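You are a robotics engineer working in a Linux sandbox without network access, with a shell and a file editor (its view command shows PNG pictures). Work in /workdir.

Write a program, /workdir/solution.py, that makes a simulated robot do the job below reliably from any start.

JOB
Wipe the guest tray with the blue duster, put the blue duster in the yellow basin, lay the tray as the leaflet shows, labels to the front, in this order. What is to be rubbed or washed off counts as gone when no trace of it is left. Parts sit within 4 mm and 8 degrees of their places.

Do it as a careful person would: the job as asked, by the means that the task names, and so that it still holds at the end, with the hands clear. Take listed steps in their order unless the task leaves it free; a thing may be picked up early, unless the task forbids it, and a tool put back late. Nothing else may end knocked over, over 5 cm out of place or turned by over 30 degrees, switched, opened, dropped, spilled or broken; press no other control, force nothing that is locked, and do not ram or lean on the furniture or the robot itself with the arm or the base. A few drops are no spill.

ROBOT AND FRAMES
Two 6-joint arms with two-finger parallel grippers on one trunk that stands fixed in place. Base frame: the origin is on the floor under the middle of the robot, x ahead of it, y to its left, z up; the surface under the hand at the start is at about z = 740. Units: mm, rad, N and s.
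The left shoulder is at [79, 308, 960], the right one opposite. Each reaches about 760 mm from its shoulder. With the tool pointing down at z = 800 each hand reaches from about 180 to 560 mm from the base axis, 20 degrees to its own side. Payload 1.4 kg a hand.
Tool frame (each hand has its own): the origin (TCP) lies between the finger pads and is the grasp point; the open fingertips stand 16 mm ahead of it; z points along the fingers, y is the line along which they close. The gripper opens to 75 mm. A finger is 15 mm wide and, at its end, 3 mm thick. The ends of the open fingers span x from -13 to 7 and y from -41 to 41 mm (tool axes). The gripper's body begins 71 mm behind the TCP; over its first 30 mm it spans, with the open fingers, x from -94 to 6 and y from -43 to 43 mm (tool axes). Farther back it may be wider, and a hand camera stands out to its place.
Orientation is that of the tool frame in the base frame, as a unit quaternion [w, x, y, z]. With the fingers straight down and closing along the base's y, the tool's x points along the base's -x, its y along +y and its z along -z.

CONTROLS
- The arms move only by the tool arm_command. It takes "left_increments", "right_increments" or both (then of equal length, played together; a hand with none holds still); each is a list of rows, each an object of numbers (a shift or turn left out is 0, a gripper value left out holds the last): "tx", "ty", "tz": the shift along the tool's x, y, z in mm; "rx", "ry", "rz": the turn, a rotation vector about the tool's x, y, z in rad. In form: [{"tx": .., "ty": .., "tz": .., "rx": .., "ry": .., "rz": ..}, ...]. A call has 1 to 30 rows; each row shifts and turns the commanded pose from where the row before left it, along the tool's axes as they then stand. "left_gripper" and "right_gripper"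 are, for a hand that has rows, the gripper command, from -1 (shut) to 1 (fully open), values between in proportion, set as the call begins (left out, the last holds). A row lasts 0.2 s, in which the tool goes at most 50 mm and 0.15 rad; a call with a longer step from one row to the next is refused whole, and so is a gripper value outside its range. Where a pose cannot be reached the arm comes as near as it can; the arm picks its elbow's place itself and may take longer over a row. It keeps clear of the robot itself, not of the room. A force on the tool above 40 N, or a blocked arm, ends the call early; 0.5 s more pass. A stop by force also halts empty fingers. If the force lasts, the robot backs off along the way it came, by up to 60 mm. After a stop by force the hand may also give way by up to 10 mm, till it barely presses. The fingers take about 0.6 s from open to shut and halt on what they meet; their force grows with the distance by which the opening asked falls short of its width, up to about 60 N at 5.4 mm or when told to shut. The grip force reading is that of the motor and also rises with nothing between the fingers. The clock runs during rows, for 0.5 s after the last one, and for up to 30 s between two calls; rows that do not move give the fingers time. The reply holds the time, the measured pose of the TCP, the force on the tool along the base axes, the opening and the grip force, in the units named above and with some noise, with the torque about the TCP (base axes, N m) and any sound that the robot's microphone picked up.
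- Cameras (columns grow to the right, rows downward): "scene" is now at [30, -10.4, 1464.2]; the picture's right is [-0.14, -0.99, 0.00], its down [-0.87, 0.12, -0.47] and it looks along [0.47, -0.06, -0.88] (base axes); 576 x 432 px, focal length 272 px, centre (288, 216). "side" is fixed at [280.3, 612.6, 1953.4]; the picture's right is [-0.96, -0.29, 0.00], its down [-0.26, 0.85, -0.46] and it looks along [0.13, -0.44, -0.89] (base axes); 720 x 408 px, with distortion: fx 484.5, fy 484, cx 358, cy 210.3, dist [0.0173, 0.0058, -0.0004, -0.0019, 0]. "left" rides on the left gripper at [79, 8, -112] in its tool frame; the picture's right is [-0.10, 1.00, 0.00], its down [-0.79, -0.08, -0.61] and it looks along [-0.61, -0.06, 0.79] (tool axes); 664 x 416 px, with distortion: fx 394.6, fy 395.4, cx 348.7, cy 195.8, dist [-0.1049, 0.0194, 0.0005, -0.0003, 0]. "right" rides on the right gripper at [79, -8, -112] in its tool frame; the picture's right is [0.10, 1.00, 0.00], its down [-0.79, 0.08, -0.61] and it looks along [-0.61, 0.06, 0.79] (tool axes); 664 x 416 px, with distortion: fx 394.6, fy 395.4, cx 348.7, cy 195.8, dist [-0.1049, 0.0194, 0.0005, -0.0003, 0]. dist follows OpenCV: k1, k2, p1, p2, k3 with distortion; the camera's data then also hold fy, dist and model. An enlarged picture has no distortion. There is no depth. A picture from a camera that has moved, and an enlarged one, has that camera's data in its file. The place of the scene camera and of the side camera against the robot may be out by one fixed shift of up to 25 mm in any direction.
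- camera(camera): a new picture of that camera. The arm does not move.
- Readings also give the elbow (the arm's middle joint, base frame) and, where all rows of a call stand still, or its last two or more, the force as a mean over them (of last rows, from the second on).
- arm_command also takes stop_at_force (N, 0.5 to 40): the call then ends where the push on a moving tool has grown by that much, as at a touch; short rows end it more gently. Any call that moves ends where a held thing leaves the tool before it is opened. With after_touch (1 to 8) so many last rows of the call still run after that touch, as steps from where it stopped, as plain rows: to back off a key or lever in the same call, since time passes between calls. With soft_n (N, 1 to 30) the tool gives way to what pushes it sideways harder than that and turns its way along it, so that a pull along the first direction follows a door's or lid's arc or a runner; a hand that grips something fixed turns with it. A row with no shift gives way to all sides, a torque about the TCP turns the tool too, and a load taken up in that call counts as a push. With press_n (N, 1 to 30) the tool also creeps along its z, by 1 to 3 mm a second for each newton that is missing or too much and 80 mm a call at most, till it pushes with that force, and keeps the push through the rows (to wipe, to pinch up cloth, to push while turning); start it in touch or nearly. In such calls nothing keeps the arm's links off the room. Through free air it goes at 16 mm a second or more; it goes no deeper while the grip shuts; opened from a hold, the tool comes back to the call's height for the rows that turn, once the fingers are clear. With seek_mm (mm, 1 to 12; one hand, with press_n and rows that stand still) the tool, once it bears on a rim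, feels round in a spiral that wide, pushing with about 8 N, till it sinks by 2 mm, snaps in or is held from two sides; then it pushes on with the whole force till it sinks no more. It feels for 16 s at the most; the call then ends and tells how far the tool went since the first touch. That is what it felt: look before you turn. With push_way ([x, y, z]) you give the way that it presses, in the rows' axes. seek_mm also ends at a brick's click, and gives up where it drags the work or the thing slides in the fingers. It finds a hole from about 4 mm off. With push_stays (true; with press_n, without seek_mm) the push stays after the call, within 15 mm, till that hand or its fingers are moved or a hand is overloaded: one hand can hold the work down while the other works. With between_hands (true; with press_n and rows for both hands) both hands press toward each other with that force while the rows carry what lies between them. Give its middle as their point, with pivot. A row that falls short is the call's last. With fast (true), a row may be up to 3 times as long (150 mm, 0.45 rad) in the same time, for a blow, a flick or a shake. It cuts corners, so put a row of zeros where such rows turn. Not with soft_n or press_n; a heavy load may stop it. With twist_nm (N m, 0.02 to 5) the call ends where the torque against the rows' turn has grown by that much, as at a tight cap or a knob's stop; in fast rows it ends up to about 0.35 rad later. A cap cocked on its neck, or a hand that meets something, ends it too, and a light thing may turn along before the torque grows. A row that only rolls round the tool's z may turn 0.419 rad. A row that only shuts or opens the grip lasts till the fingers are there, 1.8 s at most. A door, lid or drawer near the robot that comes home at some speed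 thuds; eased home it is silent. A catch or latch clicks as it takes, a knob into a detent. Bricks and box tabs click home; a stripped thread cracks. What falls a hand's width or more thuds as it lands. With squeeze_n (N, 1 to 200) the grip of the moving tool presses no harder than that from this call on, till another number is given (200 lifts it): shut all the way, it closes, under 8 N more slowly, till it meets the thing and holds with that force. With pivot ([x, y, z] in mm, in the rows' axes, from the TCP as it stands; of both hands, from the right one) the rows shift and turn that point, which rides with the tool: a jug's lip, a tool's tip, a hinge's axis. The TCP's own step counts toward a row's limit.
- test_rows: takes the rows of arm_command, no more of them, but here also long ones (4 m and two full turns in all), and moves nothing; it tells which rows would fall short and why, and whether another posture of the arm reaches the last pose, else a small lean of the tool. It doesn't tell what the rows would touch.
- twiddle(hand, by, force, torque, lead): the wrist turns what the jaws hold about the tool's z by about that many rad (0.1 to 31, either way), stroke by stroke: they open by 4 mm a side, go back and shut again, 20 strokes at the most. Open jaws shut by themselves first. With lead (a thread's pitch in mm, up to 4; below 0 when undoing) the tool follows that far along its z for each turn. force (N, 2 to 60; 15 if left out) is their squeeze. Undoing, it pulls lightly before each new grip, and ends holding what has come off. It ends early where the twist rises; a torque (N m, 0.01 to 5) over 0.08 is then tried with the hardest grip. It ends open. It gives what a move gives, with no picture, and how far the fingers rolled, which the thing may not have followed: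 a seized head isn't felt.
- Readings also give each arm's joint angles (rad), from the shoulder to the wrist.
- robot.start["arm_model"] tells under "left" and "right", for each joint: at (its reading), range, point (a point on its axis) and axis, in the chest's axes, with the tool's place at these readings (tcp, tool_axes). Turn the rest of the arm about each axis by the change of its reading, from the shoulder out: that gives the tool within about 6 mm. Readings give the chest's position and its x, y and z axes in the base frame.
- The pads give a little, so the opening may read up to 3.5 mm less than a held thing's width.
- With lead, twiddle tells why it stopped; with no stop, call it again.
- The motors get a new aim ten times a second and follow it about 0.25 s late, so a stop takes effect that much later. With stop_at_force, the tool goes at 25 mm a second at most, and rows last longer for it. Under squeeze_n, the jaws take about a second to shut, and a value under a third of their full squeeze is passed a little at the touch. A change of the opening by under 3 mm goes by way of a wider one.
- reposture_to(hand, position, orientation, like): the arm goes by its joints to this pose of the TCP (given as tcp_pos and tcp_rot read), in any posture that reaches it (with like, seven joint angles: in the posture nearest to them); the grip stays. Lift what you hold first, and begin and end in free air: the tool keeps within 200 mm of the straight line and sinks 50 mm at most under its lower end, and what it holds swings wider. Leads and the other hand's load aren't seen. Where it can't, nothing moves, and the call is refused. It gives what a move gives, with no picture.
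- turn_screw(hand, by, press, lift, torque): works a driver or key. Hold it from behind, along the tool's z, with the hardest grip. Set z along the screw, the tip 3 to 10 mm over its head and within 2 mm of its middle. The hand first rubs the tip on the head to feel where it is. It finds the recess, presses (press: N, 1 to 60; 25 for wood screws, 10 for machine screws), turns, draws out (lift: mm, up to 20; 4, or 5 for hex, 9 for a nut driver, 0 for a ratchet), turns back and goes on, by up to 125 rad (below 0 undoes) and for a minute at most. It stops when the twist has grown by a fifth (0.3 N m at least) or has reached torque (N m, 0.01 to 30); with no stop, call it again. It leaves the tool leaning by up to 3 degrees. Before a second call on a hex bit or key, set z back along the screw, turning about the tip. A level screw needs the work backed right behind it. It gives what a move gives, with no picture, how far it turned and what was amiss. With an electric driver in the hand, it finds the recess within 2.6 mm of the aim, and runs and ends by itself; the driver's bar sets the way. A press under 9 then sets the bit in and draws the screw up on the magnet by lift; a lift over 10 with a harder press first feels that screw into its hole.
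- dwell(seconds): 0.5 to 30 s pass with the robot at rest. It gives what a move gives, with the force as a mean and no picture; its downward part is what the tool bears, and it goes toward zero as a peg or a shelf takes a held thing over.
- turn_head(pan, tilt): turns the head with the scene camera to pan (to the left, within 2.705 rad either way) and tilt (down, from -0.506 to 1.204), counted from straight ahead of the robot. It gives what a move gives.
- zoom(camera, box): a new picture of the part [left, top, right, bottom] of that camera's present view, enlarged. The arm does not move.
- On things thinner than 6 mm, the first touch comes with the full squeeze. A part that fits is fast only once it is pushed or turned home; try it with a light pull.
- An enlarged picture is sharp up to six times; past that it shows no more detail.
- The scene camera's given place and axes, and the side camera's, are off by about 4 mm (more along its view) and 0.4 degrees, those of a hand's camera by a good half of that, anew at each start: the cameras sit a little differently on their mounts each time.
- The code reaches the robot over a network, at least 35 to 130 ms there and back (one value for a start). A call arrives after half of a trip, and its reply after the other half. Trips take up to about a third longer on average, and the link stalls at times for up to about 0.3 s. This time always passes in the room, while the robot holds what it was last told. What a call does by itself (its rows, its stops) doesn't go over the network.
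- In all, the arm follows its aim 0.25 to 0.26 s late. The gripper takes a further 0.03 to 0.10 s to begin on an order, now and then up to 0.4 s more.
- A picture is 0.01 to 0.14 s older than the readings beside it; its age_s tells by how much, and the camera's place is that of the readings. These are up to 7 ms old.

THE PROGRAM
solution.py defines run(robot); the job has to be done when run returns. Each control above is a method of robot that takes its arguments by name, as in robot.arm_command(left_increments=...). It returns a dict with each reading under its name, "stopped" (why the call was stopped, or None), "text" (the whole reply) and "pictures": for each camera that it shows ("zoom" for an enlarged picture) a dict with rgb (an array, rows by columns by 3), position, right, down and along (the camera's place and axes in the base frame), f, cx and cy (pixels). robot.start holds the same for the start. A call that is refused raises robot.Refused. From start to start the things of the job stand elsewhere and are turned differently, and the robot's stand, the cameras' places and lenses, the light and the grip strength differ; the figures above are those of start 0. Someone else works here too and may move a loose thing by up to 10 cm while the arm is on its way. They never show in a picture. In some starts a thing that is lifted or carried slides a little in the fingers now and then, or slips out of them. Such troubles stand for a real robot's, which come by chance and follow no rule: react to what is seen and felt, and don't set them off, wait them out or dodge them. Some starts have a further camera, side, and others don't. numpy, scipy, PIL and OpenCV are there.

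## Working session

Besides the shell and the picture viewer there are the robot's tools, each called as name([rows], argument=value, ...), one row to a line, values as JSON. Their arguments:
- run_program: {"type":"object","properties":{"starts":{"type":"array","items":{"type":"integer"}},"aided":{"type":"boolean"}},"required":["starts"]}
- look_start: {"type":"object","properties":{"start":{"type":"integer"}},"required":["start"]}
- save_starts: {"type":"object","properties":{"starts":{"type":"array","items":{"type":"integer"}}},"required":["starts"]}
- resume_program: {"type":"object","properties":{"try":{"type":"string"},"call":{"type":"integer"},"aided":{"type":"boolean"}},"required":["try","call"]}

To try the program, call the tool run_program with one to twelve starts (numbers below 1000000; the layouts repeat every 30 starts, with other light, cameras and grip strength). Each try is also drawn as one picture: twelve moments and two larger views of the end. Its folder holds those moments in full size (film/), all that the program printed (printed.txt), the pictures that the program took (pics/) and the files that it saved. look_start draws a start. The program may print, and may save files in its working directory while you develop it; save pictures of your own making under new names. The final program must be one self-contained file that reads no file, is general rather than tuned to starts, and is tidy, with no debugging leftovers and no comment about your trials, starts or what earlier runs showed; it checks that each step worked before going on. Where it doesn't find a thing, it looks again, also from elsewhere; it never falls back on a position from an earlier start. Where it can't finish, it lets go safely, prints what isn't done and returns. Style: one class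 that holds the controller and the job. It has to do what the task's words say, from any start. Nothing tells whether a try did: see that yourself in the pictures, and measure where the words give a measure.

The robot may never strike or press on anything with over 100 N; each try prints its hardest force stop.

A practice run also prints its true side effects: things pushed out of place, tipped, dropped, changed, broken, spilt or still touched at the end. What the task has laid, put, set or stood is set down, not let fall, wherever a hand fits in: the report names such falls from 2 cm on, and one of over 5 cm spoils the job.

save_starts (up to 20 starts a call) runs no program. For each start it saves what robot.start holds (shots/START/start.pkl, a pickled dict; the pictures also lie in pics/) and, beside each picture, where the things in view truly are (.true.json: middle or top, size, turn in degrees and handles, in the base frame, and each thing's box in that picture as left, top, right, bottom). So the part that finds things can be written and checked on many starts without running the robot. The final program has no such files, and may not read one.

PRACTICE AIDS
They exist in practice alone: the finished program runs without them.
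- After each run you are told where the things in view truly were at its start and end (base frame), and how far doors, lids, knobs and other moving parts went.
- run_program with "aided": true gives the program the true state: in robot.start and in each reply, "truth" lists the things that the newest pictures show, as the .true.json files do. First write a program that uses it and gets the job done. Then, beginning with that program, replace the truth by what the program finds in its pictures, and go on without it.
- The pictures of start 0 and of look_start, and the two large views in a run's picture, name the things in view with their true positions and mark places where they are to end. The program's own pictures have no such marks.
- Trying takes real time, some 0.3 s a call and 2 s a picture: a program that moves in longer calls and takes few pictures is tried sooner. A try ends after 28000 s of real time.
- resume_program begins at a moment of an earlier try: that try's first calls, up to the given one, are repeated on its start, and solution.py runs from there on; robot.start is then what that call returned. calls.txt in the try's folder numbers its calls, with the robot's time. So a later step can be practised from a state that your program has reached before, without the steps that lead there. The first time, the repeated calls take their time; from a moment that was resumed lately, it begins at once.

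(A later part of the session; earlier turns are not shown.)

```bash
cd /workdir && cat dev/ctl_lay.py
```

```text
    # ------------------------------------------------------------ taking and putting

    def in_hand(self, arm):
        """The grasp that the arm has, in the form of grasps to choose from."""
        return Record(tools=true_tool(arm)[None], grips=arm.grip[None], widths=np.array([arm.gap]),
                      openings=np.array([arm.gap]), costs=np.zeros(1), leeway=1.0, deep=True)

    def still_holds(self, arm):
        """Whether the fingers still rest on the thing; if not, its place is no longer known."""
        if slackened(arm):
            self.note(self.robot.dwell(seconds=1.5))
            if arm.gap < max(0.2 * arm.width, 1.6):
                arm.held.T = true_tool(arm) @ arm.grip
                forget(arm.held)
                arm.held.last, arm.held = None, None
            arm.width = arm.gap
        return arm.held is not None

    def approach(self, thing, move):
        """Brings the open hand over a thing, looking twice; returns how far that is from its planned pose."""
        arm, planned, turn = move.arm, thing.T, label_turns(thing)[0]
        self.calibrate(arm)
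        top = top_of(thing.shape, planned)
        for near in (False, True):
            if thing.T is None:
                return None
            tool, before = thing.T @ inv(planned) @ move.tool, thing.T
            if near:
                q = readings_for(arm, tool)
                arrived = joint_room(q) > -0.02 and self.travel(
                    arm, ascent(arm, q, underside(arm, q) + top + 22 - tool[2, 3])[-1], opening=move.opening)
            else:
                arrived = self.travel(arm, viewpoint(arm, middle_of(thing), self.obstacles(), tool))
            if (not arrived or not self.sight(arm, thing, 1.5 if near else 3.0) or self.disturbed
                    or thing.holder and move.kind != "borrow" and self.laid(thing)
                    or np.linalg.norm(thing.T[:3, 3] - before[:3, 3]) > (12 if near else 7)
                    or thing.T[:3, 2] @ planned[:3, 2] < 0.98 or abs(wrap(label_turns(thing)[0] - turn)) > 0.3):
                return None
        return thing.T @ inv(planned)

    def take(self, thing, move):
        """Closes the hand on a thing, and tells whether it has it."""
        arm, correction = move.arm, self.approach(thing, move)
        if correction is None:
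            return False
        tool, width = correction @ move.tool, 10.0 if thing is self.duster else move.width
        if thing is self.duster:
            self.line(arm, shifted(tool, -4 * UP), 60.0, free=False)
        elif self.lower(arm, tool, 70.0):
            self.settle(arm, tool, PAD, tolerances(2.2, 2.2, 0.05, 0.05), 3)
        if thing is self.duster or np.linalg.norm(apply(true_tool(arm), PAD) - apply(tool, PAD)) < 6:
            self.set_fingers(arm, 0.0, squeeze_n=thing.shape.squeeze)
            if 0.6 * width - 1 < arm.gap < width + 8:
                miss = inv(true_tool(arm)) @ tool
                arm.held, arm.width, arm.source, arm.known_grip = thing, arm.gap, thing.T, None
                arm.grip = pose(ry(rotvec(miss[:3, :3])[1]), miss[:3, 3] * [1, 0, 1]) @ move.grip
                return True
            self.set_fingers(arm, arm.gap + 10)
        self.rise(arm)
        self.disturbed = True
        return False

    def fit_grip(self, arm, view):
        """Finds in the hand's picture how the thing sits between the fingers, and whether it has slid there."""
        tool, shape = true_tool(arm), arm.held.shape
        T = tool @ (arm.grip if arm.known_grip is None else arm.known_grip)
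        axes = np.kron(np.eye(2), tool[:3, :3])
        near, wide = (fit(view, [Record(shape=shape, T=T)], view.screens[:-1], apply(tool, PAD), axes @ prior @ axes.T)
                      for prior in (spread(1.2, 1.2, 1.0, 0.012, 0.02, 0.02), spread(6, 1.5, 7, 0.02, 0.16, 0.03)))
        pads = apply(tool, PAD + np.outer([-0.5, 0.5], [0, arm.gap, 0]))
        slid = (wide.support > 0.65 * shape.crisp and wide.count > 0.75 * near.count
                and outweighs(wide, near, shape, 0.08)
                and clearance(pads, 0.0, [Record(shape=shape, T=wide.motion @ T)]) < 5)
        arm.held.T = (wide if slid else near).motion @ T
        arm.grip = inv(tool) @ arm.held.T
        if slid or arm.known_grip is None:
            arm.known_grip = arm.grip

    def inspect(self, arm, move):
        """Looks at the held thing and at its place; false if either is not as the move was planned for."""
        thing = arm.held
        holder = thing.holder if move.kind == "lay" and thing.holder is not self.tray else None
        if holder:
            self.unsettle(base_of(thing), 1.5)
        view = self.look(arm, holder)
        if thing is self.duster:
            return not self.disturbed
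        self.fit_grip(arm, view)
        change = between(move.target @ inv(move.grip), self.aim(thing, move) @ inv(arm.grip))
        return not self.disturbed and np.linalg.norm(change[:3]) < 12 and np.linalg.norm(change[3:]) < 0.2

    @staticmethod
    def aim(thing, move):
        """The move's target, after what has since been seen of the thing's holder and label."""
        if move.kind != "lay":
            return move.target
        home, turns = home_pose(thing), label_turns(thing)
        return home @ pose(rz(turns[0] if len(turns) == 1 else heading(inv(home) @ move.target)))

    def height(self, arm, move):
        """How far the held thing is above its seat."""
        return (true_tool(arm) @ arm.grip - self.aim(arm.held, move))[2, 3]

    def enter(self, arm, move, poses):
        """Leads the held thing into its close-fitting place along these poses, which count from its seat."""
        def tools():
            return self.aim(arm.held, move) @ poses @ inv(arm.grip)

        self.lower(arm, tools()[0])
        if not self.inspect(arm, move):
            return False
        self.settle(arm, tools()[0], arm.grip[:3, 3], tolerances(1.5, 1.5, 0.04, 0.025), 3)
        path = np.vstack([tool_line(a, b, 4.0, 0.04) for a, b in zip(tools(), tools()[1:])])
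        self.follow(arm, [reachable_part(arm, path)], 30.0, free=False)
        return True

    def insert(self, arm, move):
        """Takes the held thing past the rim of its place, by another corner each time that it catches."""
        depth = arm.held.holder.shape.height - arm.held.holder.shape.floor
        options = entries(arm, self.aim(arm.held, move), depth, self.obstacles())
        for poses in (options * 2)[:4]:
            if not self.enter(arm, move, poses) or not self.still_holds(arm):
                return False
            if self.height(arm, move) < max(depth - 8, 7):
                return True
            self.line(arm, shifted(true_tool(arm), (depth + 10 - self.height(arm, move)) * UP), free=False)
        return False

    def line_up(self, arm, move):
        """Holds the thing just above its seat, where nothing drags on it, and brings it to its place.

        If it fits closely in a holder that has slid on the tray, it draws that back. A cover is
        only held still, as its glass would lean rather than slide.
        """
        thing, lead = arm.held, arm.held.shape.lead
        any_turn = thing.shape.turns == ROUND and thing.label is None
        weights = tolerances(1.2, 2.0, 0.03, 0.1 if any_turn else 1 / thing.shape.radius)
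        if not lead:
            self.lower(arm, shifted(self.aim(thing, move), move.drop * UP) @ inv(arm.grip), 70.0)
        for step in range(5):
            if not self.still_holds(arm) or not self.inspect(arm, move):
                return False
            if thing.shape is COVER:
                break
            target = self.aim(thing, move)
            astray = (due_pose(thing) - target)[:3, 3] * [1, 1, 0]
            draws = lead and np.linalg.norm(astray) > 1.7 and step < 4
            aside = astray + unit(astray) * lead.play if draws else astray / 2
            tool = shifted(target, aside + move.drop * UP) @ inv(arm.grip)
            if self.settle(arm, tool, arm.grip[:3, 3], weights, 3) == 0 or step > 0 and not draws:
                break
        return self.height(arm, move) < move.drop + 4.5 and (true_tool(arm) @ arm.grip)[2, 2] > 0.994

    def put(self, move):
        """Carries the held thing to the move's target and sets it down; false if that did not come about."""
        arm, thing = move.arm, move.arm.held
        miss = between(true_tool(arm) @ arm.grip, move.target)
        if move.kind == "lay" and np.linalg.norm(miss[:3]) < 9 and np.linalg.norm(miss[3:]) < 0.3:
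            self.line(arm, shifted(true_tool(arm), (move.drop + miss[2]) * UP), 70.0, free=False)
            done = self.line_up(arm, move)
        else:
            q = readings_for(arm, move.target @ inv(arm.grip))
            level = underside(arm, q) + hover_height(move.target, thing.shape, self.obstacles())
            done = (joint_room(q) > -0.03 and self.travel(arm, ascent(arm, q, level)[-1])
                    and self.still_holds(arm) and self.inspect(arm, move))
            if done and move.kind == "lay":
                done = (not thing.shape.lead or self.insert(arm, move)) and self.line_up(arm, move)
            elif done:
                height = move.drop + (3.0 if thing is self.duster else -1.0)
                self.lower(arm, shifted(move.target, height * UP) @ inv(arm.grip), 55.0, free=False)
        if self.still_holds(arm) and done:
            self.let_go(arm, self.aim(thing, move), move.release)
        return done

    def let_go(self, arm, T, opening):
        """Opens the hand, lifts it off the thing that now stands at about T, and looks whether it does."""
        thing = arm.held
        miss = between(T, true_tool(arm) @ arm.grip) * [1, 1, 0, 0, 0, 1]
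        self.set_fingers(arm, opening)
        if arm.width + 4 < arm.gap < arm.opening - 5:
            self.set_fingers(arm, arm.gap - 3)
        arm.held = None
        loosen_label(thing)
        self.correct(thing, twist(miss * (np.linalg.norm(miss) < 8), T[:3, 3]) @ T @ inv(thing.T), 2.0)
        if thing.holder:
            self.unsettle(base_of(thing))
        self.rise(arm, underside(arm, arm.q) + top_of(thing.shape, T) + 28 - true_tool(arm)[2, 3])
        if self.sight(arm, thing, 2.0) and thing.holder and self.in_place(thing, 3.0):
            thing.lost_at = []

    def give_back(self, arm):
        """Lowers the held thing where it was taken from until it touches, and lets go."""
        for _ in range(3):
            q = readings_for(arm, arm.source @ inv(arm.grip), JOINT_LOW[2])
            level = underside(arm, q) + hover_height(arm.source, arm.held.shape, self.obstacles())
            if self.travel(arm, ascent(arm, q, level)[-1]):
                break
        if self.still_holds(arm):
            self.lower(arm, shifted(arm.source, 30 * UP) @ inv(arm.grip), free=False)
            self.lower(arm, shifted(arm.source, -UP) @ inv(arm.grip), 30.0, free=False, stop_at_force=6)
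            self.let_go(arm, arm.source, arm.gap + 14)

    def hook(self, thing, move):
        """Reaches behind or into a thing, with the shut fingers or with what they hold, and drags it nearer."""
        arm, planned = move.arm, thing.T
        fingers, press = ({}, 0.0) if arm.held else ({"opening": 0.0}, 12.0)
        self.calibrate(arm)
        above = ascent(arm, readings_for(arm, move.tool), top_of(thing.shape, planned) + 20)[-1]
        if (self.travel(arm, above, **fingers) and self.sight(arm, thing) and not self.disturbed
                and np.linalg.norm((thing.T - planned)[:3, 3]) < 8):
            start = shifted(move.tool, (thing.T - planned)[:3, 3])
            self.lower(arm, start, 60.0, free=False)
            for way in (0.1 * move.way, move.way):
                self.line(arm, shifted(start, way - press * UP), 45.0, free=False)
            self.disturbed = True
        self.rise(arm)

    def fetch(self, thing):
        """Drags a thing that is beyond the fingers' reach nearer with a long part, which is then laid again."""
        arm = nearest(self.arms, middle_of(thing))
        helpers = [part for part in self.standing(thing) if part.holder and part.shape.height > 70
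                   and part.shape is not GLASS and radius_from(arm, middle_of(thing)) > 660]
        for helper in sorted(helpers, key=lambda part: radius_from(arm, middle_of(part)) - part.shape.radius * 8):
            borrow = plan_borrow(arm, thing, helper, self.obstacles(thing, helper))
            if borrow:
                if self.take(helper, borrow):
                    load = Record(shape=helper.shape, grip=arm.grip, width=arm.gap)
                    if thing.T is not None and (move := plan_hook(arm, thing, self.obstacles(thing), load)):
                        self.hook(thing, move)
                    self.deliver(arm, Record(kind="lay"))
                return True
        return False

    def nudge(self, thing, move):
        """Slides a thing that the hand has closed on, with all that sits in it, to the move's target."""
        arm, start = move.arm, true_tool(move.arm)
        goal = shifted(move.target @ inv(thing.T) @ start, UP)
        self.line(arm, shifted(start, 0.15 * (goal - start)[:3, 3] + 2 * UP), 30.0, free=False)
        self.line(arm, goal, 50.0, free=False)
        self.settle(arm, goal, arm.grip[:3, 3], tolerances(1.2, 3.0, 0.05, 1 / thing.shape.radius), 3)
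        self.let_go(arm, move.target, move.release)

    # ------------------------------------------------------------ laying the tray

    def in_place(self, thing, slack=1.0):
        """Whether a part sits in its holder, and on the tray, as the leaflet shows, for all that is known."""
        if thing.T is None or thing.holder.T is None or thing.T[2, 2] < 0.995:
            return False
        miss = inv(home_pose(thing)) @ thing.T
        off_centre = np.linalg.norm(miss[:2, 3]) - (1 if thing.shape.lead else 0)
        astray = 0.0 if thing.shape is COVER else np.linalg.norm((thing.T - due_pose(thing))[:2, 3])
        turns = label_turns(thing)
        turn = 0.0 if len(turns) == ROUND else np.abs(wrap(turns - heading(miss))).min()
        return (max(off_centre, astray) < 2.7 * slack and abs(miss[2, 3]) < 3
                and turn < (0.03 if thing.shape.radius > 90 else 0.075) * slack)

    def ready(self, thing):
        """Whether the holder of a part is there to take it."""
        return thing.holder is self.tray or self.ready(thing.holder) and self.in_place(thing.holder, 6.0)

    def targets(self, thing):
        """The poses in which a thing would sit as the leaflet shows."""
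        return (home_pose(thing) if self.ready(thing) else due_pose(thing)) @ pose(rz(label_turns(thing)))

    def deliver(self, arm, move):
        """Lays what the arm holds in its place, or else sets it down where it can be taken anew."""
        thing = arm.held
        for attempt in range(6):
            if not self.still_holds(arm):
                return
            if self.disturbed:
                self.rise(arm)
                self.survey()
            picks, targets, obstacles, plan = self.in_hand(arm), self.targets(thing), self.obstacles(), None
            if move.kind == "lay" and attempt < 3 and self.ready(thing):
                plan = plan_lay([(arm, picks)], thing.shape, targets, obstacles)
            elif move.kind != "lay" and attempt == 0:
                plan = best_place(arm, thing.shape, picks, move.target[None], obstacles, False)
            if not plan or attempt > 0:
                rival = plan.cost if plan else np.inf
                plan = plan_aside(self.arms, arm, picks, thing, targets, obstacles, self.region, rival) or plan
            if not plan or self.put(plan):
                break
        if self.still_holds(arm):
            self.give_back(arm)

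    def shift(self, thing, ready):
        """Makes the next move with a part, towards its place or else aside; false if none can be planned."""
        targets, obstacles, move = self.targets(thing), self.obstacles(thing), None
        if self.in_place(thing, 10.0) and (self.riders(thing) or thing.holder is self.tray):
            move = plan_nudge(self.arms, thing, targets, obstacles)
        if not move and not (self.in_place(thing, 10.0) and self.riders(thing)):
            move = plan_move(self.arms, thing, targets, obstacles, self.region, ready)
        if move and move.kind == "hook":
            self.hook(thing, move)
        elif move and self.take(thing, move):
            if move.kind == "nudge":
                self.nudge(thing, move)
            else:
                self.deliver(move.arm, move)
        return move is not None

    def lay(self, thing):
        """One step towards having a part in its place: finding it, reading it, making room, or moving it."""
        thing.tries += 1
        if self.disturbed or thing.T is None:
            self.survey()
            self.search()
        for _ in range(2):
            if thing.T is not None and not label_known(thing):
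                self.visit(thing, outlooks=label_outlooks(thing))
        if thing.T is None or not self.ready(thing) or self.in_place(thing, self.slack(thing)):
            return
        settle_label(thing)
        home = Record(shape=thing.shape, T=home_pose(thing))
        intruders = [part for part in self.standing(thing)
                     if part.holder and not self.in_place(part, 6.0) and overlap(home, part)]
        if not self.in_place(thing, 10.0):
            intruders += self.riders(thing)
        if thing.tries % 3 == 0 and self.fetch(thing) or not intruders and self.shift(thing, True):
            return
        if not self.make_room(thing, intruders or self.hindrances(thing), not intruders) and not self.fetch(thing):
            self.visit(thing)
            thing.tries += 2

    def make_room(self, thing, parts, then_move):
        """Sets the first of these parts aside, or else as many as it takes to move a thing; false if none goes."""
        moved = False
        for part in parts:
            if part.T is not None and self.shift(part, False):
                moved = True
                if not then_move or self.disturbed or thing.T is None or self.shift(thing, True):
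                    break
        return moved

    def hindrances(self, thing):
        """Those parts, next to a thing or to its place, without which it could be moved; loose ones if they do."""
        def nearest_to(parts, *places):
            return sorted(parts, key=lambda part: min(np.linalg.norm((place - middle_of(part))[:2]) for place in places)
                          - part.shape.radius)

        parts = [part for part in self.standing(thing) if part.holder and not self.riders(part)]
        loose = nearest_to([part for part in parts if not self.in_place(part, 6.0)], middle_of(thing),
                           home_pose(thing)[:3, 3])
        near = nearest_to([part for part in parts if part.holder is not self.tray and thing.lost_at], middle_of(thing))
        for group in [[part] for part in loose[:3]] + [loose[:4]] + [near[:count] for count in (1, 2, 3, 5, 7)]:
            if group and plan_move(self.arms, thing, self.targets(thing), self.obstacles(thing, *group), self.region):
                return group
        return []

    def slack(self, thing):
        """How much a part may be out: least if others are yet to go into it, and more after each try."""
        return (0.75 if thing.holder is self.tray and not self.riders(thing) else 1.0) + min(thing.tries, 8) / 20

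    def laid(self, thing):
        """Whether a part needs no more work."""
        return self.covered(thing) or (self.in_place(thing, self.slack(thing))
                                       and (label_known(thing) or thing.tries > 4))

    def covered(self, thing):
        """Whether a part is a glass under its cover, which moves only with its coaster."""
        return thing.shape is GLASS and bool(self.riders(thing))

    def waiting(self, count):
        """Those of the first parts that can be worked on now; one that has failed often goes last."""
        parts = [part for part in self.parts[:count]
                 if part.tries < 8 + count // 2 and self.ready(part) and not self.laid(part)]
        return sorted(parts, key=lambda part: part.tries // 4)

    def check_labels(self):
        """Looks from the front at those bottles in the stand whose turn the head has not made out."""
        for part in self.parts:
            if part.shape is BOTTLE and self.in_place(part, 4.0) and label_guess(part)[1] > 0.055:
                self.visit(part, outlooks=(190 * UP - 190 * self.tray.T[:3, 1],))

    def lay_tray(self):
        """Lays the parts step by step, and checks all from the head after each step."""
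        for count in LAYOUT_STEPS:
            while self.waiting(count):
                while parts := self.waiting(count):
                    self.lay(parts[0])
                self.survey()
                self.search()
                self.check_labels()
```

```bash
cd /workdir && cat dev/detect.py
```

```text
# ---------------------------------------------------------------- finding things

SEARCH_AREA = ((130, 900), (-750, 900))


def level_grid(area, step, z):
    (x0, x1), (y0, y1) = area
    x, y = np.meshgrid(np.arange(x0, x1, step), np.arange(y0, y1, step), indexing="ij")
    return np.stack([x, y, np.full(x.shape, z)], -1)


def table_colour(view, screens=()):
    """The commonest colour in the middle of the table, where nothing stands on it or hides it."""
    places = level_grid(((230, 740), (-520, 680)), 8, TABLE).reshape(-1, 3)
    pixels = project(view, places)[0]
    shown = in_frame(view, pixels) & unobstructed(view.T[:3, 3], places, np.zeros(len(places)), screens)
    for thing in screens:
        if thing.shape is TRAY or thing.shape is BASIN:
            shown &= distance(places, thing.shape.solids[1], thing.T) > 20
    colours = sample(view.smooth, pixels[None, shown if shown.sum() > 50 else slice(None)])[0]
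    typical = np.median(colours, 0)
    for reach in (0.3, 0.2, 0.15):
        misses = np.abs(np.log((colours + 4) / (typical + 4))).max(1)
        typical = np.median(colours[misses <= max(reach, misses.min())], 0)
    return typical


def colour_maps(view, screens=()):
    """For each known colour, how likely each pixel has it; the maps are half the picture's size."""
    logs = np.log((cv2.pyrDown(view.rgb) + 4) / (table_colour(view, screens) + 4)).astype(np.float32)
    red, blue, light = logs[..., 0] - logs[..., 1], logs[..., 2] - logs[..., 1], logs[..., 1]
    maps = {}
    for name, (r, b, level, level_spread) in COLOURS.items():
        size, angle = float(np.hypot(r, b)), np.arctan2(b, r)
        c, s = float(np.cos(angle)), float(np.sin(angle))
        along, across = 0.018 + 0.2 * size, 0.018 + 0.07 * size
        miss = (((c * red + s * blue - size) / along) ** 2 + ((c * blue - s * red) / across) ** 2
                + ((light - level) / level_spread) ** 2)
        maps[name] = (1 + miss / 8) ** -5.5 / (along * across * level_spread)
    total = sum(maps.values()) + 0.5
    return {name: likelihood / total for name, likelihood in maps.items()}


def silhouette(view, thing, scale=1.0):
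    pixels = project(view, apply(thing.T, thing.shape.skin[:, :3]))[0]
    return cv2.convexHull(np.rint(pixels * scale).astype(np.int32))


def unclaimed(view, maps, sought, things):
    """The map of a thing's colour, made undecided where others stand and on areas too large for it."""
    likelihood = maps[sought.colour]
    size = int(1.1 * sought.shape.radius * view.f / (view.T[2, 3] - TABLE))
    taken = np.uint8(cv2.morphologyEx(cv2.blur(likelihood, (5, 5)), cv2.MORPH_OPEN, np.ones((size, size))) > 0.3)
    covered = np.zeros_like(taken)
    for thing in things:
        if thing.shape is not TRAY:
            alike = sought.colour == thing.colour or sought.colour in ("white", "slate") and thing.shape.height > 70
            cv2.fillConvexPoly(taken if alike else covered, silhouette(view, thing, 0.5), 1)
    likelihood = np.maximum(likelihood, covered * np.float32(0.3))
    return np.where(cv2.dilate(taken, np.ones((3, 3))), np.float32(0.3), likelihood)


def probe(view, image, places, offsets):
    """The values of a half-size map at each offset from each place."""
    a, b = (np.float32(v @ view.T[:3, :3]) for v in (places - view.T[:3, 3], offsets))
    scale = np.float32(view.f / 2) / (a[:, 2:] + b[:, 2])
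    columns, rows = ((a[:, k, None] + b[:, k]) * scale + np.float32(view.centre[k] / 2) for k in (0, 1))
    return np.concatenate([cv2.remap(image, columns[k:k + 30000], rows[k:k + 30000], cv2.INTER_LINEAR)
                           for k in range(0, len(places), 30000)])


def colour_scores(view, likelihood, shape, rest, places, yaws):
    """For places and turns: how much more of its colour a shape would cover than lie beside it."""
    skin = shape.skin[shape.tinted & (shape.skin[:, 3:] @ rest[2, :3] > -0.5)]
    skin = skin[np.linspace(0, len(skin) - 1, min(len(skin), 71)).astype(int)]
    footprint = apply(rest, shape.skin[:, :3])
    outward = rz(np.arange(16) * np.pi / 8 + 0.13)[:, :, 0]
    beside = (footprint[(footprint @ outward.T).argmax(0)] + 9 * outward) * [1, 1, 0]
    beside = np.r_[beside, (beside + np.roll(beside, 1, 0)) / 2]
    outward = np.r_[outward, unit(outward + np.roll(outward, 1, 0))]
    beside, outward = np.r_[beside, beside + footprint[:, 2].max() * UP], np.r_[outward, -outward] + 0.1 * UP
    sight = np.float32(unit(view.T[:3, 3] - places))

    def mean(points, normals):
        facing = np.clip(sight @ np.float32(normals.T), -0.04, 0.25) + np.float32(0.041)
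        return dot(probe(view, likelihood, places, points), facing) / facing.sum(1)

    return np.array([mean(apply(T @ rest, skin[:, :3]), skin[:, 3:] @ (T @ rest)[:3, :3].T)
                     - 0.7 * mean(apply(T, beside), apply(T, outward)) for T in pose(rz(yaws))]).T


def best_poses(scores, places, yaws, apart, period, count, least):
    """The highest scoring level poses that differ from each other."""
    found = []
    while len(found) < count and scores.max() > least:
        i, j = np.unravel_index(scores.argmax(), scores.shape)
        found.append(flat(*places[i], yaws[j]))
        close = np.linalg.norm(places - places[i], axis=1) < apart
        scores[np.ix_(close, np.abs(wrap(yaws - yaws[j], period)) < 0.45)] = least
    return found


def propose(view, likelihood, shape, rest, area, count):
    """The most promising poses of a shape that lies in this way."""
    step = np.clip(shape.radius / 20, 3.5, 10)
    places = level_grid(area, step, TABLE).reshape(-1, 3)
    size = int((0.7 if shape is BASIN else 0.3) * shape.radius * view.f / (view.T[2, 3] - TABLE)) + 1
    near = cv2.dilate(cv2.blur(likelihood, (5, 5)), np.ones((size, size)))
    if len(places):
        places = places[probe(view, near, places, apply(rest, shape.middle[None]))[:, 0] > 0.5]
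    if not len(places):
        return []
    turns = shape.turns if abs(rest[2, 2]) > 0.9 else ONE_WAY
    yaws = np.zeros(1) if turns == ROUND else np.arange(0, 2 * np.pi / turns - 0.01, np.pi / 24)
    rough = colour_scores(view, likelihood, shape, rest, places, yaws[::6]).max(1)
    places = places[np.argsort(-rough)[:700]]
    scores = colour_scores(view, likelihood, shape, rest, places, yaws)
    return [T @ rest for T in best_poses(scores, places, yaws, 3.5 * step, 2 * np.pi / turns, count, 0.2)]


def fit_free(view, thing, screens, shift):
    """Fits a thing that may have shifted and tipped in any way."""
    turn = shift / max(0.6 * thing.shape.radius, 25)
    return fit(view, [thing], screens, middle_of(thing), spread(shift, shift, shift, turn, turn, turn))


def fit_level(view, thing, screens, shift):
    """Fits a thing that, unless it leans, may only have slid and turned on what it stands on."""
    if leans(thing.T):
        return fit_free(view, thing, screens, shift)
    x, y, turn = level_spread(thing, shift)
    return fit(view, [thing], screens, middle_of(thing), spread(x, y, 0.01, 1e-4, 1e-4, turn))


def outweighs(result, rival, shape, margin):
    """Whether a fit has clearly more edges found than its rival, beyond those that chance would give."""
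    gain = sum(sign * each.count * (each.support - 0.5 * shape.crisp) for sign, each in ((1, result), (-1, rival)))
    return gain > margin * max(result.count, rival.count)


def share_shown(view, thing, result):
    return result.count / len(contour(thing.shape, thing.T, view.T[:3, 3])[0])


def refit(view, thing, screens, shift):
    """A level fit. A holder with a row of like holes is also tried further along its length."""
    best = fit_level(view, thing, screens, shift)
    others = [screen for screen in screens if screen is not thing]
    doubtful = ((thing.shape is STAND or thing.shape is RACK) and best.support < 0.85
                and share_shown(view, thing, best) > 0.35)
    for slide in (-60, -45, -30, -15, 15, 30, 45, 60) if doubtful else ():
        trial = Record(shape=thing.shape, T=thing.T @ flat(slide, 0, 0))
        result = fit_level(view, trial, others, 4.0)
        if outweighs(result, best, thing.shape, 0.03):
            best, result.motion = result, result.motion @ trial.T @ inv(thing.T)
    return best


def separation(a, b):
    """How far two things are apart, if they are near; below zero where they would stand in one another."""
    if np.linalg.norm(middle_of(a) - middle_of(b)) > a.shape.radius + b.shape.radius:
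        return np.inf
    return min(distance(apply(p.T, p.shape.matter), body, q.T).min()
               for p, q in ((a, b), (b, a)) for body in q.shape.solids)


def overlap(a, b):
    return separation(a, b) < -3 or np.linalg.norm(middle_of(a) - middle_of(b)) < 8


def support_level(place, known):
    """The height of the table, or of the floor of the tray or the basin, at this place."""
    for thing in known:
        if thing.shape is TRAY or thing.shape is BASIN:
            body = thing.shape.solids[0]
            if (np.abs(apply(inv(thing.T), place)[:2]) < [body.length / 2, body.width / 2]).all():
                return thing.T[2, 3] + thing.shape.floor
    return TABLE


def assess(view, trial, result):
    """Notes how well a fit and the colour bear out a pose (merit), and how much it explains (weight)."""
    support = result.support / trial.shape.crisp
    trial.merit = support * min(0.65 + 0.5 * trial.tint, 1) * min(0.4 + share_shown(view, trial, result), 1)
    trial.weight = result.count * max(support - 0.4, 0.01) * max(trial.tint, 0.1)


def resting_poses(view, likelihood, thing, known, rests, area, count):
    """Poses in which a thing may stand or lie level, each with its merit."""
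    found = []
    for rest in rests:
        for T in propose(view, likelihood, thing.shape, rest, area, count):
            trial = Record(shape=thing.shape, colour=thing.colour, T=T)
            trial.T[2, 3] += support_level(middle_of(trial), known) - TABLE
            result = fit_level(view, trial, known + view.blinds, 4 + thing.shape.radius / 60)
            trial.T = result.motion @ trial.T
            turn = trial.T @ inv(rest)
            trial.tint = colour_scores(view, likelihood, thing.shape, rest, turn[None, :3, 3],
                                       np.array([heading(turn)]))[0, 0]
            assess(view, trial, result)
            found.append(trial)
    return found


def lowered(view, shape, T):
    """A pose, or each of many, moved along the line of sight until the shape touches the table."""
    sight = view.T[:3, 3] - apply(T, shape.middle)
    return shifted(T, (TABLE - lowest(shape, T))[..., None] * sight / sight[..., 2:])


def bed_down(view, trial, known):
    """Moves a pose along the line of sight to lie as low as it can; tells whether it rests on other things."""
    trial.T, sight = lowered(view, trial.shape, trial.T), view.T[:3, 3] - middle_of(trial)
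    for _ in range(40):
        gap = min(separation(trial, other) for other in known)
        if gap > -2:
            break
        trial.T = shifted(trial.T, -gap * sight / sight[2])
    return gap < 7


def outline_scores(view, likelihood, shape, poses):
    """For poses of any kind: how much more of its colour a shape would cover than lie around it."""
    pixels, depth = project(view, apply(poses, shape.skin[:, :3]))
    facing = (shape.skin[:, 3:] @ apply(inv(poses), view.T[:3, 3]).T).T > dot(shape.skin[:, 3:], shape.skin[:, :3])
    shown, ways = facing & shape.tinted, rz(np.arange(16) * np.pi / 8)[:, :2, 0]
    around = np.take_along_axis(pixels, (pixels @ ways.T).argmax(1)[..., None], 1) + 3.5 * view.f / depth.mean() * ways
    around = np.hstack([share * around + (1 - share) * np.roll(around, 1, 1) for share in (0.25, 0.5, 0.75)])
    return (dot(sample(likelihood, pixels / 2), shown) / (shown.sum(1) + 1e-6)
            - 0.7 * sample(likelihood, around / 2).mean(1))


def tipped_poses(view, likelihood, shape, place):
    """Poses near a place, turned in all ways, whose outlines fit the colour best."""
    R = np.array([rz(yaw) @ rx(tilt) @ rz(spin) for tilt in np.arange(0.17, np.pi, 0.35)
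                  for yaw in np.arange(0, 2 * np.pi, 0.35 / np.sin(tilt))
                  for spin in np.arange(1 if shape.turns == ROUND else 8) * np.pi / 8])
    rng, places = np.random.default_rng(0), np.tile(place, (len(R), 1))
    for shift, turn, count in ((7.0, 0.0, 200), (3.5, 0.07, 100), (2.0, 0.04, 60)):
        steps = np.repeat([shift, turn], 3) * np.r_[np.zeros((1, 6)), rng.standard_normal((20, 6))]
        R = Rotation.from_rotvec(steps[:, 3:]).as_matrix()[:, None] @ R
        poses = lowered(view, shape, pose(R, places + steps[:, None, :3] - R @ shape.middle))
        scores = np.array([outline_scores(view, likelihood, shape, each) for each in poses])
        best = np.argsort(-scores.max(0))[:count]
        poses = poses[scores.argmax(0)[best], best]
        R, places = poses[:, :3, :3], apply(poses, shape.middle)
    return poses


def propped_poses(view, likelihood, seed, known):
    """Poses near a seed in which a thing would lie on or against others, each with its merit."""
    found = [Record(shape=seed.shape, colour=seed.colour, T=T)
             for T in [seed.T, *tipped_poses(view, likelihood, seed.shape, middle_of(seed))]]
    for shift, count in ((4.5, 12), (4.0, 6), (2.0, 6)):
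        for trial in found:
            bed_down(view, trial, known)
            result = fit_free(view, trial, known + view.blinds, shift)
            trial.T = result.motion @ trial.T
            trial.tint = outline_scores(view, likelihood, trial.shape, trial.T[None])[0]
            assess(view, trial, result)
        found = sorted(found, key=lambda trial: -trial.weight)[:count]
    for trial in found:
        trial.merit -= 0.08 if bed_down(view, trial, known) else 0.4
    return found


def fallen_poses(view, likelihood, thing, known, area, count):
    """Poses in which a thing may have come to rest after a fall, each with its merit."""
    found = resting_poses(view, likelihood, thing, known, thing.shape.rests, area, count)
    seeds = []
    for trial in found:
        trial.weight *= max(outline_scores(view, likelihood, trial.shape, trial.T[None])[0], 0.1) / max(trial.tint, 0.1)
    for trial in sorted(found, key=lambda trial: -trial.weight):
        if len(seeds) < 3 and all(np.linalg.norm(middle_of(trial) - middle_of(seed)) > 40 for seed in seeds):
            seeds.append(trial)
    for seed in seeds:
        gap = min(separation(seed, other) for other in known)
        if gap < 25 and (seed.merit < 0.85 or gap < -3) and seed.weight > 0.4 * seeds[0].weight:
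            found += propped_poses(view, likelihood, seed, known)
    found = [trial for trial in found if not any(overlap(trial, other) for other in known)]
    for trial in found:
        trial.merit *= np.sqrt(trial.weight / max(rival.weight for rival in found))
    return found


def vicinity(things, reach, area):
    """That part of an area which is within a reach of the places where these things were lost."""
    places, (low, high) = np.array([place[:2] for thing in things for place in thing.lost_at]), np.transpose(area)
    return np.clip([places.min(0) - reach, places.max(0) + reach], low, high).T


def find(view, maps, missing, known, area=SEARCH_AREA):
    """Gives those of the missing things that the picture shows their poses; the clearest go first.

    Things that were lost are also sought lying or leaning near that place, and further off if they can roll.
    """
    missing, known = list(missing), list(known)
    for least, count, reach in ((0.9, 3, 0), (0.8, 5, 0), (0.58, 4, 160), (0.7, 4, 500), (0.65, 7, 0)):
        found = []
        for kind in {(id(thing.shape), thing.colour): thing for thing in missing}.values():
            alike = [thing for thing in missing if thing.shape is kind.shape and thing.colour == kind.colour]
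            likelihood, number = unclaimed(view, maps, kind, known), count * len(alike)
            if not reach:
                found += resting_poses(view, likelihood, kind, known, kind.shape.rests[:1], area, number)
            elif any(thing.lost_at for thing in alike) and (reach < 200 or kind.shape.turns == ROUND):
                found += fallen_poses(view, likelihood, kind, known, vicinity(alike, reach, area), number)
        for trial in sorted(found, key=lambda trial: -trial.merit - 0.1 * (trial.T[2, 2] > 0.9999)):
            takers = [thing for thing in missing if thing.shape is trial.shape and thing.colour == trial.colour]
            if takers and trial.merit > least and not any(overlap(trial, other) for other in known):
                misses = sum(np.linalg.norm(place - middle_of(trial)) < 15 for place in takers[0].missed_at)
                if misses < (4 if leans(trial.T) else 2):
                    takers[0].T, takers[0].doubt = trial.T, 2.5
                    missing = [thing for thing in missing if thing is not takers[0]]
                    known.append(takers[0])


def find_tray(view, maps, tray):
    """Finds the tray and corrects the camera's height and lean, so that it lies on the table."""
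    mask = cv2.morphologyEx(cv2.medianBlur(maps["tray"], 3), cv2.MORPH_CLOSE, np.ones((13, 13)))
    mask = np.dstack([100 + 100 * cv2.pyrUp(mask)] * 3)
    masked = Record(rgb=mask, smooth=mask, T=view.T, f=view.f, centre=view.centre)
    eye, trials = view.T[:3, 3], []
    for T in propose(view, maps["tray"], TRAY, np.eye(4), SEARCH_AREA, 2):
        points, outward = TRAY.edges[:, :3], TRAY.edges[:, 6:9]
        averted = (dot(outward, points) > 0) & (dot(outward, unit(apply(inv(T), eye) - points)) < 0.1)
        rim = Record(edges=TRAY.edges[averted], wall=TRAY.wall, screens=[])
        depth = np.outer(*[np.r_[unit(T[:3, 3] - eye), 0, 0, 0]] * 2)
        trial = Record(T=T)
        for picture, trial.shape, prior in (
                (masked, rim, spread(10, 10, 5, 0.001, 0.001, 0.06) + 25 ** 2 * depth),
                (masked, rim, spread(4, 4, 3, 0.004, 0.004, 0.01) + 12 ** 2 * depth),
                (view, TRAY, spread(1, 1, 1, 0.007, 0.007, 0.003) + 5 ** 2 * depth)):
            result = fit(picture, [trial], [PLATE], trial.T[:3, 3], prior)
            trial.T, trial.support = result.motion @ trial.T, result.support
        trials.append(trial)
    best = max(trials, key=lambda trial: trial.support, default=None)
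    if best and best.support > 0.7 * TRAY.crisp:
        lean = twist(np.r_[0, 0, 0, np.cross(best.T[:3, 2], UP)], eye)
        level = lean @ best.T
        view.T = shifted(lean @ view.T, (TABLE - level[2, 3]) * UP)
        away = level[:2, 1] @ level[:2, 3] > 0
        tray.T = flat(*level[:2, 3], TABLE, heading(level) + (0 if away else np.pi))


def find_leaflet(view, leaflet):
    """Finds the leaflet by its margin, which is brighter than what lies around it."""
    light = np.log(cv2.pyrDown(view.smooth).min(-1) + 10)
    points, outward = LEAFLET.edges[::2, :3], LEAFLET.edges[::2, 6:9]

    def contrast(places, R, chosen):
        inner, outer = (probe(view, light, places, (points + d * outward)[chosen] @ R.T) for d in (-4, 5))
        return np.tanh((inner - outer) / 0.15).mean(1)

    places = level_grid(SEARCH_AREA, 4, TABLE).reshape(-1, 3)
    rough = contrast(places, rz(-np.pi / 2), np.abs(points[:, 0]) < 45)
    places = places[np.argsort(-rough)[:2500]]
    yaws = np.arange(-0.5, 0.5, 0.02) - np.pi / 2
    scores = np.array([contrast(places, R, slice(None)) for R in rz(yaws)]).T
    for T in best_poses(scores, places, yaws, 20, 2 * np.pi, 3, 0.3):
        trial = Record(shape=LEAFLET, T=T)
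        result = fit_level(view, trial, [PLATE], 4.0)
        if result.support > 0.6 * LEAFLET.crisp:
            leaflet.T = result.motion @ T
            return
```

```bash
cd /workdir && grep -n "strayed" -r dev tmp/*.py | head; ./build.sh dev/debug.py && cat dev/debug.py | head -230; awk 'length>120' solution.py | head
```

```text
dev/debug.py:205:    log("   strayed", thing.name, middle_of(thing).round(), (100 * thing.T[:3, 2]).round(), "FLIP" * bool(r))
tmp/e_b.py:33:''','''    thing.strayed, thing.last, thing.T = thing.T is not None, thing.T, None
tmp/e_b.py:146:                     if thing.strayed or not fallen}.values():
tmp/e_b5.py:27:        if sought and placed and thing.strayed and thing.holder:
tmp/e_b5.py:36:''','''        arm.held, thing.strayed = None, thing.strayed and T is arm.source
tmp/g39.py:6:    t=W['back glass']; t.T=None; t.strayed=True; known=[x for x in W.values() if x.T is not None]
tmp/g40.py:3:t=W['back glass']; t.T=None; t.strayed=True; known=[x for x in W.values() if x.T is not None]
tmp/g41.py:4:t=W['back glass']; t.T=None; t.strayed=True; known=[x for x in W.values() if x.T is not None]
tmp/g42.py:3:t=W['back glass']; t.T=None; t.strayed=True; known=[x for x in W.values() if x.T is not None]
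3206 solution.py


# ---- development only
import pickle as _pickle
np.set_printoptions(precision=1, suppress=True, linewidth=200)
_count = [0]


def keep(view, name, things=None, **extra):
    _count[0] += 1
    f = f"v{_count[0]:03d}_{name}".replace(" ", "_")
    cv2.imwrite(f + ".jpg", view.rgb[:, :, ::-1].astype(np.uint8), [cv2.IMWRITE_JPEG_QUALITY, 96])
    _pickle.dump(dict(T=view.T, f=view.f, centre=view.centre,
                      things={n: t.T for n, t in (things or {}).items()}, **extra), open(f + ".pkl", "wb"))
    return f


_trace = open("trace.txt", "w", buffering=1)


def log(*words):
    print(*words, file=_trace)


class Late(BaseException):
    pass


_limit = 2400
_work = GuestTray.work


def _new_work(self):
    global _limit
    try:
        _work(self)
    except Late:
        print("LATE")
    except Exception:
        import traceback
        print(traceback.format_exc()[-700:])
        raise
    _limit = 0


GuestTray.work = _new_work


class Traced:
    """Logs every call."""
    def __init__(self, robot, job):
        self._robot, self._job, self.start, self.Refused, self.n, self.clock = robot, job, robot.start, robot.Refused, 0, 0
        self.truth, self.scene = {}, False

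    def __getattr__(self, name):
        def call(**kw):
            r = getattr(self._robot, name)(**kw)
            self.n += 1
            if r.get("truth"):
                self.truth = {**(getattr(self, "truth", {}) if kw.get("camera") == "scene" and self.scene else {}), **{t["name"]: t for t in (r["truth"]["things"] if isinstance(r["truth"], dict) else r["truth"])}}
            self.scene = kw.get("camera") == "scene"
            if _limit and self.clock > _limit:
                raise Late()
            if "clock" in r:
                self.last, self.clock = r, r["clock"]
            if name in ("arm_command", "reposture_to"):
                arm = [a for a in self._job.arms if a.name + "_increments" in kw or kw.get("hand") == a.name][0]
                q = read_joints(r, arm.name)
                extra = [l for l in r["text"].split("\n") if not l.startswith(("left", "right", "clock", "chest", "head"))]
                opts = {k: (len(v) if k.endswith("ments") else round(v, 2) if isinstance(v, float) else v) for k, v in kw.items() if k not in ("position", "orientation")}
                log(f"  #{self.n} {r['clock']:.1f}", name[:3], *[f"{k[:7]}={v}" for k, v in opts.items()], "tcp", np.array(r[arm.name + "_tcp_pos"]).round(),
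                    "lag", ((solve_joints(arm.side, arm.command) - q) * 1000).round(), "F", r[arm.name + "_force"], "gap", r[arm.name + "_finger_gap"], r["stopped"] or "", *extra)
            return r
        return call


_init = GuestTray.__init__


def _traced_init(self, robot):
    _init(self, Traced(robot, self))


GuestTray.__init__ = _traced_init


def _fmt(v):
    if isinstance(v, Record):
        if getattr(v, "kind", "") == "hook":
            return f"<hook {v.arm.name} cost {v.cost:.1f} way {v.way.round()} q {readings_for(v.arm, v.tool).round(2)}>"
        if getattr(v, "kind", "") == "borrow":
            return f"<borrow {v.arm.name} w{v.width:.0f} tilt{np.degrees(np.arccos(np.clip(-v.tool[2, 2], -1, 1))):.0f}>"
        if hasattr(v, "kind"):
            return f"<{v.kind} {v.arm.name} cost {v.cost:.1f} w{v.width:.0f} op{v.opening:.0f}/{v.release:.0f} tilt{np.degrees(np.arccos(np.clip(-v.tool[2, 2], -1, 1))):.0f} to {v.target[:3, 3].round()}>"
        if hasattr(v, "support"):
            return f"<sup {v.support:.2f} n{v.count} {v.step[:3]} {(v.step[3:] * 1000).round()}>"
        return getattr(v, "name", "<>")
    if isinstance(v, list):
        return "[" + " ".join(_fmt(x) for x in v) + "]"
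    if isinstance(v, float):
        return f"{v:.1f}"
    return "" if callable(v) or isinstance(v, np.ndarray) else str(v)


def _wrap(name, before=True):
    old = getattr(GuestTray, name)

    def new(self, *a, **k):
        if before:
            log(f"{name}(", *[_fmt(x) for x in a], ")")
        r = old(self, *a, **k)
        if r is not None and name != "survey" and not (name in ("sight", "inspect") and r):
            log(f" {name} ->", _fmt(r))
        return r
    setattr(GuestTray, name, new)


for _n in ("take", "put", "rub", "lay", "nudge", "hook", "fetch", "visit", "survey", "give_back", "follow_tray"):
    _wrap(_n)
_wrap("enter")
for _n in ("insert", "line_up", "fit_grip", "settle", "sight", "inspect", "hindrances"):
    _wrap(_n, False)
_look, _overview, _fit_level = GuestTray.look, GuestTray.overview, fit_level


def _new_look(self, arm, sought=None):
    before = {t.name: t.T for t in self.standing()}
    view = _look(self, arm, sought)
    f = keep(view, arm.name + "_" + (arm.held.name if arm.held else sought.name if sought else ""), self.things, tool=true_tool(arm), gap=arm.gap,
             held=arm.held and arm.held.name, grip=arm.grip, truth=self.robot.truth, q=arm.q, clarity=view.clarity, doubts={n: t.doubt for n, t in self.things.items()})
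    _last[0] = f
    notes = [f"{n}:{c:.2f}{(self.things[n].T - before[n])[:2, 3]}" for n, c in view.clarity.items()
             if c < 0.55 or sought and n == sought.name or np.linalg.norm((self.things[n].T - before[n])[:2, 3]) > 1.5]
    log("  look", f, _fmt(view.agreement), "" if view.agreement.placed else "UNPLACED", *notes, "DISTURBED" * self.disturbed)
    return view


_last = [None]
_fit_grip = GuestTray.fit_grip


def _new_fit_grip(self, arm, view):
    g = arm.grip
    r = _fit_grip(self, arm, view)
    log("   grip", between(g, arm.grip) * [1, 1, 1, 57, 57, 57], "KNOWN" * (arm.known_grip is arm.grip))
    m = _pickle.load(open(_last[0] + ".pkl", "rb"))
    m["grip"] = arm.grip
    _pickle.dump(m, open(_last[0] + ".pkl", "wb"))
    return r


GuestTray.fit_grip = _new_fit_grip


def _new_overview(self, points=None):
    view = _overview(self, points)
    log("  overview", keep(view, "scene", self.things, truth=self.robot.truth))
    return view


def fit_level(view, thing, screens, shift):
    r = _fit_level(view, thing, screens, shift)
    if hasattr(thing, "name") and (view.f < 600 or r.support < 0.6 * thing.shape.crisp or np.linalg.norm(r.step[:3]) > 2):
        log("   fit", thing.name, _fmt(r))
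    return r


GuestTray.look, GuestTray.overview = _new_look, _new_overview
_find_marks = find_marks


def find_marks(*a):
    m = _find_marks(*a)
    print("marks", len(m), m[np.argsort(-m[:, 2])][:6] * [1, 1, 100] if len(m) < 40 else np.percentile(m[:, 2] * 100, [0, 10, 50, 90, 100]).round())
    return m



_forget, _read_label, _find, _lay = forget, read_label, find, GuestTray.lay


def forget(thing):
    if thing.T is not None:
        log("   FORGET", thing.name, thing.T[:3, 3].round())
    _forget(thing)


def read_label(view, thing, screens, in_row=False):
    _read_label(view, thing, screens, in_row)
    if thing.label is not None and (view.f < 600 or in_row):
        log("   label", thing.name, np.degrees(label_guess(thing)).round())


def find(view, maps, missing, known, *a):
    _find(view, maps, missing, known, *a)
    if missing:
        log("   find", *[f"{t.name}:" + ("-" if t.T is None else f"{middle_of(t).round()}{'' if t.T[2, 2] > 0.9999 else ('LEANS' if leans(t.T) else 'LYING') + str((100 * t.T[:3, 2]).round())}") for t in missing])


_other = other_way_up


def other_way_up(view, thing, screens):
    r = _other(view, thing, screens)
    log("   strayed", thing.name, middle_of(thing).round(), (100 * thing.T[:3, 2]).round(), "FLIP" * bool(r))
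    return r


def _new_lay(self, thing):
    _lay(self, thing)
    if thing.T is not None and self.ready(thing):
        m = inv(home_pose(thing)) @ thing.T
        log(" LAID" if self.laid(thing) else " NOT LAID", thing.name, m[:3, 3], "due", (thing.T - due_pose(thing))[:2, 3], round(np.degrees(np.abs(wrap(label_turns(thing) - heading(m))).min()), 1))


GuestTray.lay = _new_lay
_finish = GuestTray.run


def _new_finish(self):
    _finish(self)
    print(round(self.robot.clock), "s; tries", "".join(str(p.tries) for p in self.parts))
    _pickle.dump({n: (t.T, t.label) for n, t in self.things.items()}, open("end.pkl", "wb"))


GuestTray.run = _new_finish
        self._robot, self._job, self.start, self.Refused, self.n, self.clock = robot, job, robot.start, robot.Refused, 0, 0
                self.truth = {**(getattr(self, "truth", {}) if kw.get("camera") == "scene" and self.scene else {}), **{t["name"]: t for t in (r["truth"]["things"] if isinstance(r["truth"], dict) else r["truth"])}}
                extra = [l for l in r["text"].split("\n") if not l.startswith(("left", "right", "clock", "chest", "head"))]
                opts = {k: (len(v) if k.endswith("ments") else round(v, 2) if isinstance(v, float) else v) for k, v in kw.items() if k not in ("position", "orientation")}
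                log(f"  #{self.n} {r['clock']:.1f}", name[:3], *[f"{k[:7]}={v}" for k, v in opts.items()], "tcp", np.array(r[arm.name + "_tcp_pos"]).round(),
                    "lag", ((solve_joints(arm.side, arm.command) - q) * 1000).round(), "F", r[arm.name + "_force"], "gap", r[arm.name + "_finger_gap"], r["stopped"] or "", *extra)
            return f"<borrow {v.arm.name} w{v.width:.0f} tilt{np.degrees(np.arccos(np.clip(-v.tool[2, 2], -1, 1))):.0f}>"
            return f"<{v.kind} {v.arm.name} cost {v.cost:.1f} w{v.width:.0f} op{v.opening:.0f}/{v.release:.0f} tilt{np.degrees(np.arccos(np.clip(-v.tool[2, 2], -1, 1))):.0f} to {v.target[:3, 3].round()}>"
    f = keep(view, arm.name + "_" + (arm.held.name if arm.held else sought.name if sought else ""), self.things, tool=true_tool(arm), gap=arm.gap,
             held=arm.held and arm.held.name, grip=arm.grip, truth=self.robot.truth, q=arm.q, clarity=view.clarity, doubts={n: t.doubt for n, t in self.things.items()})
```

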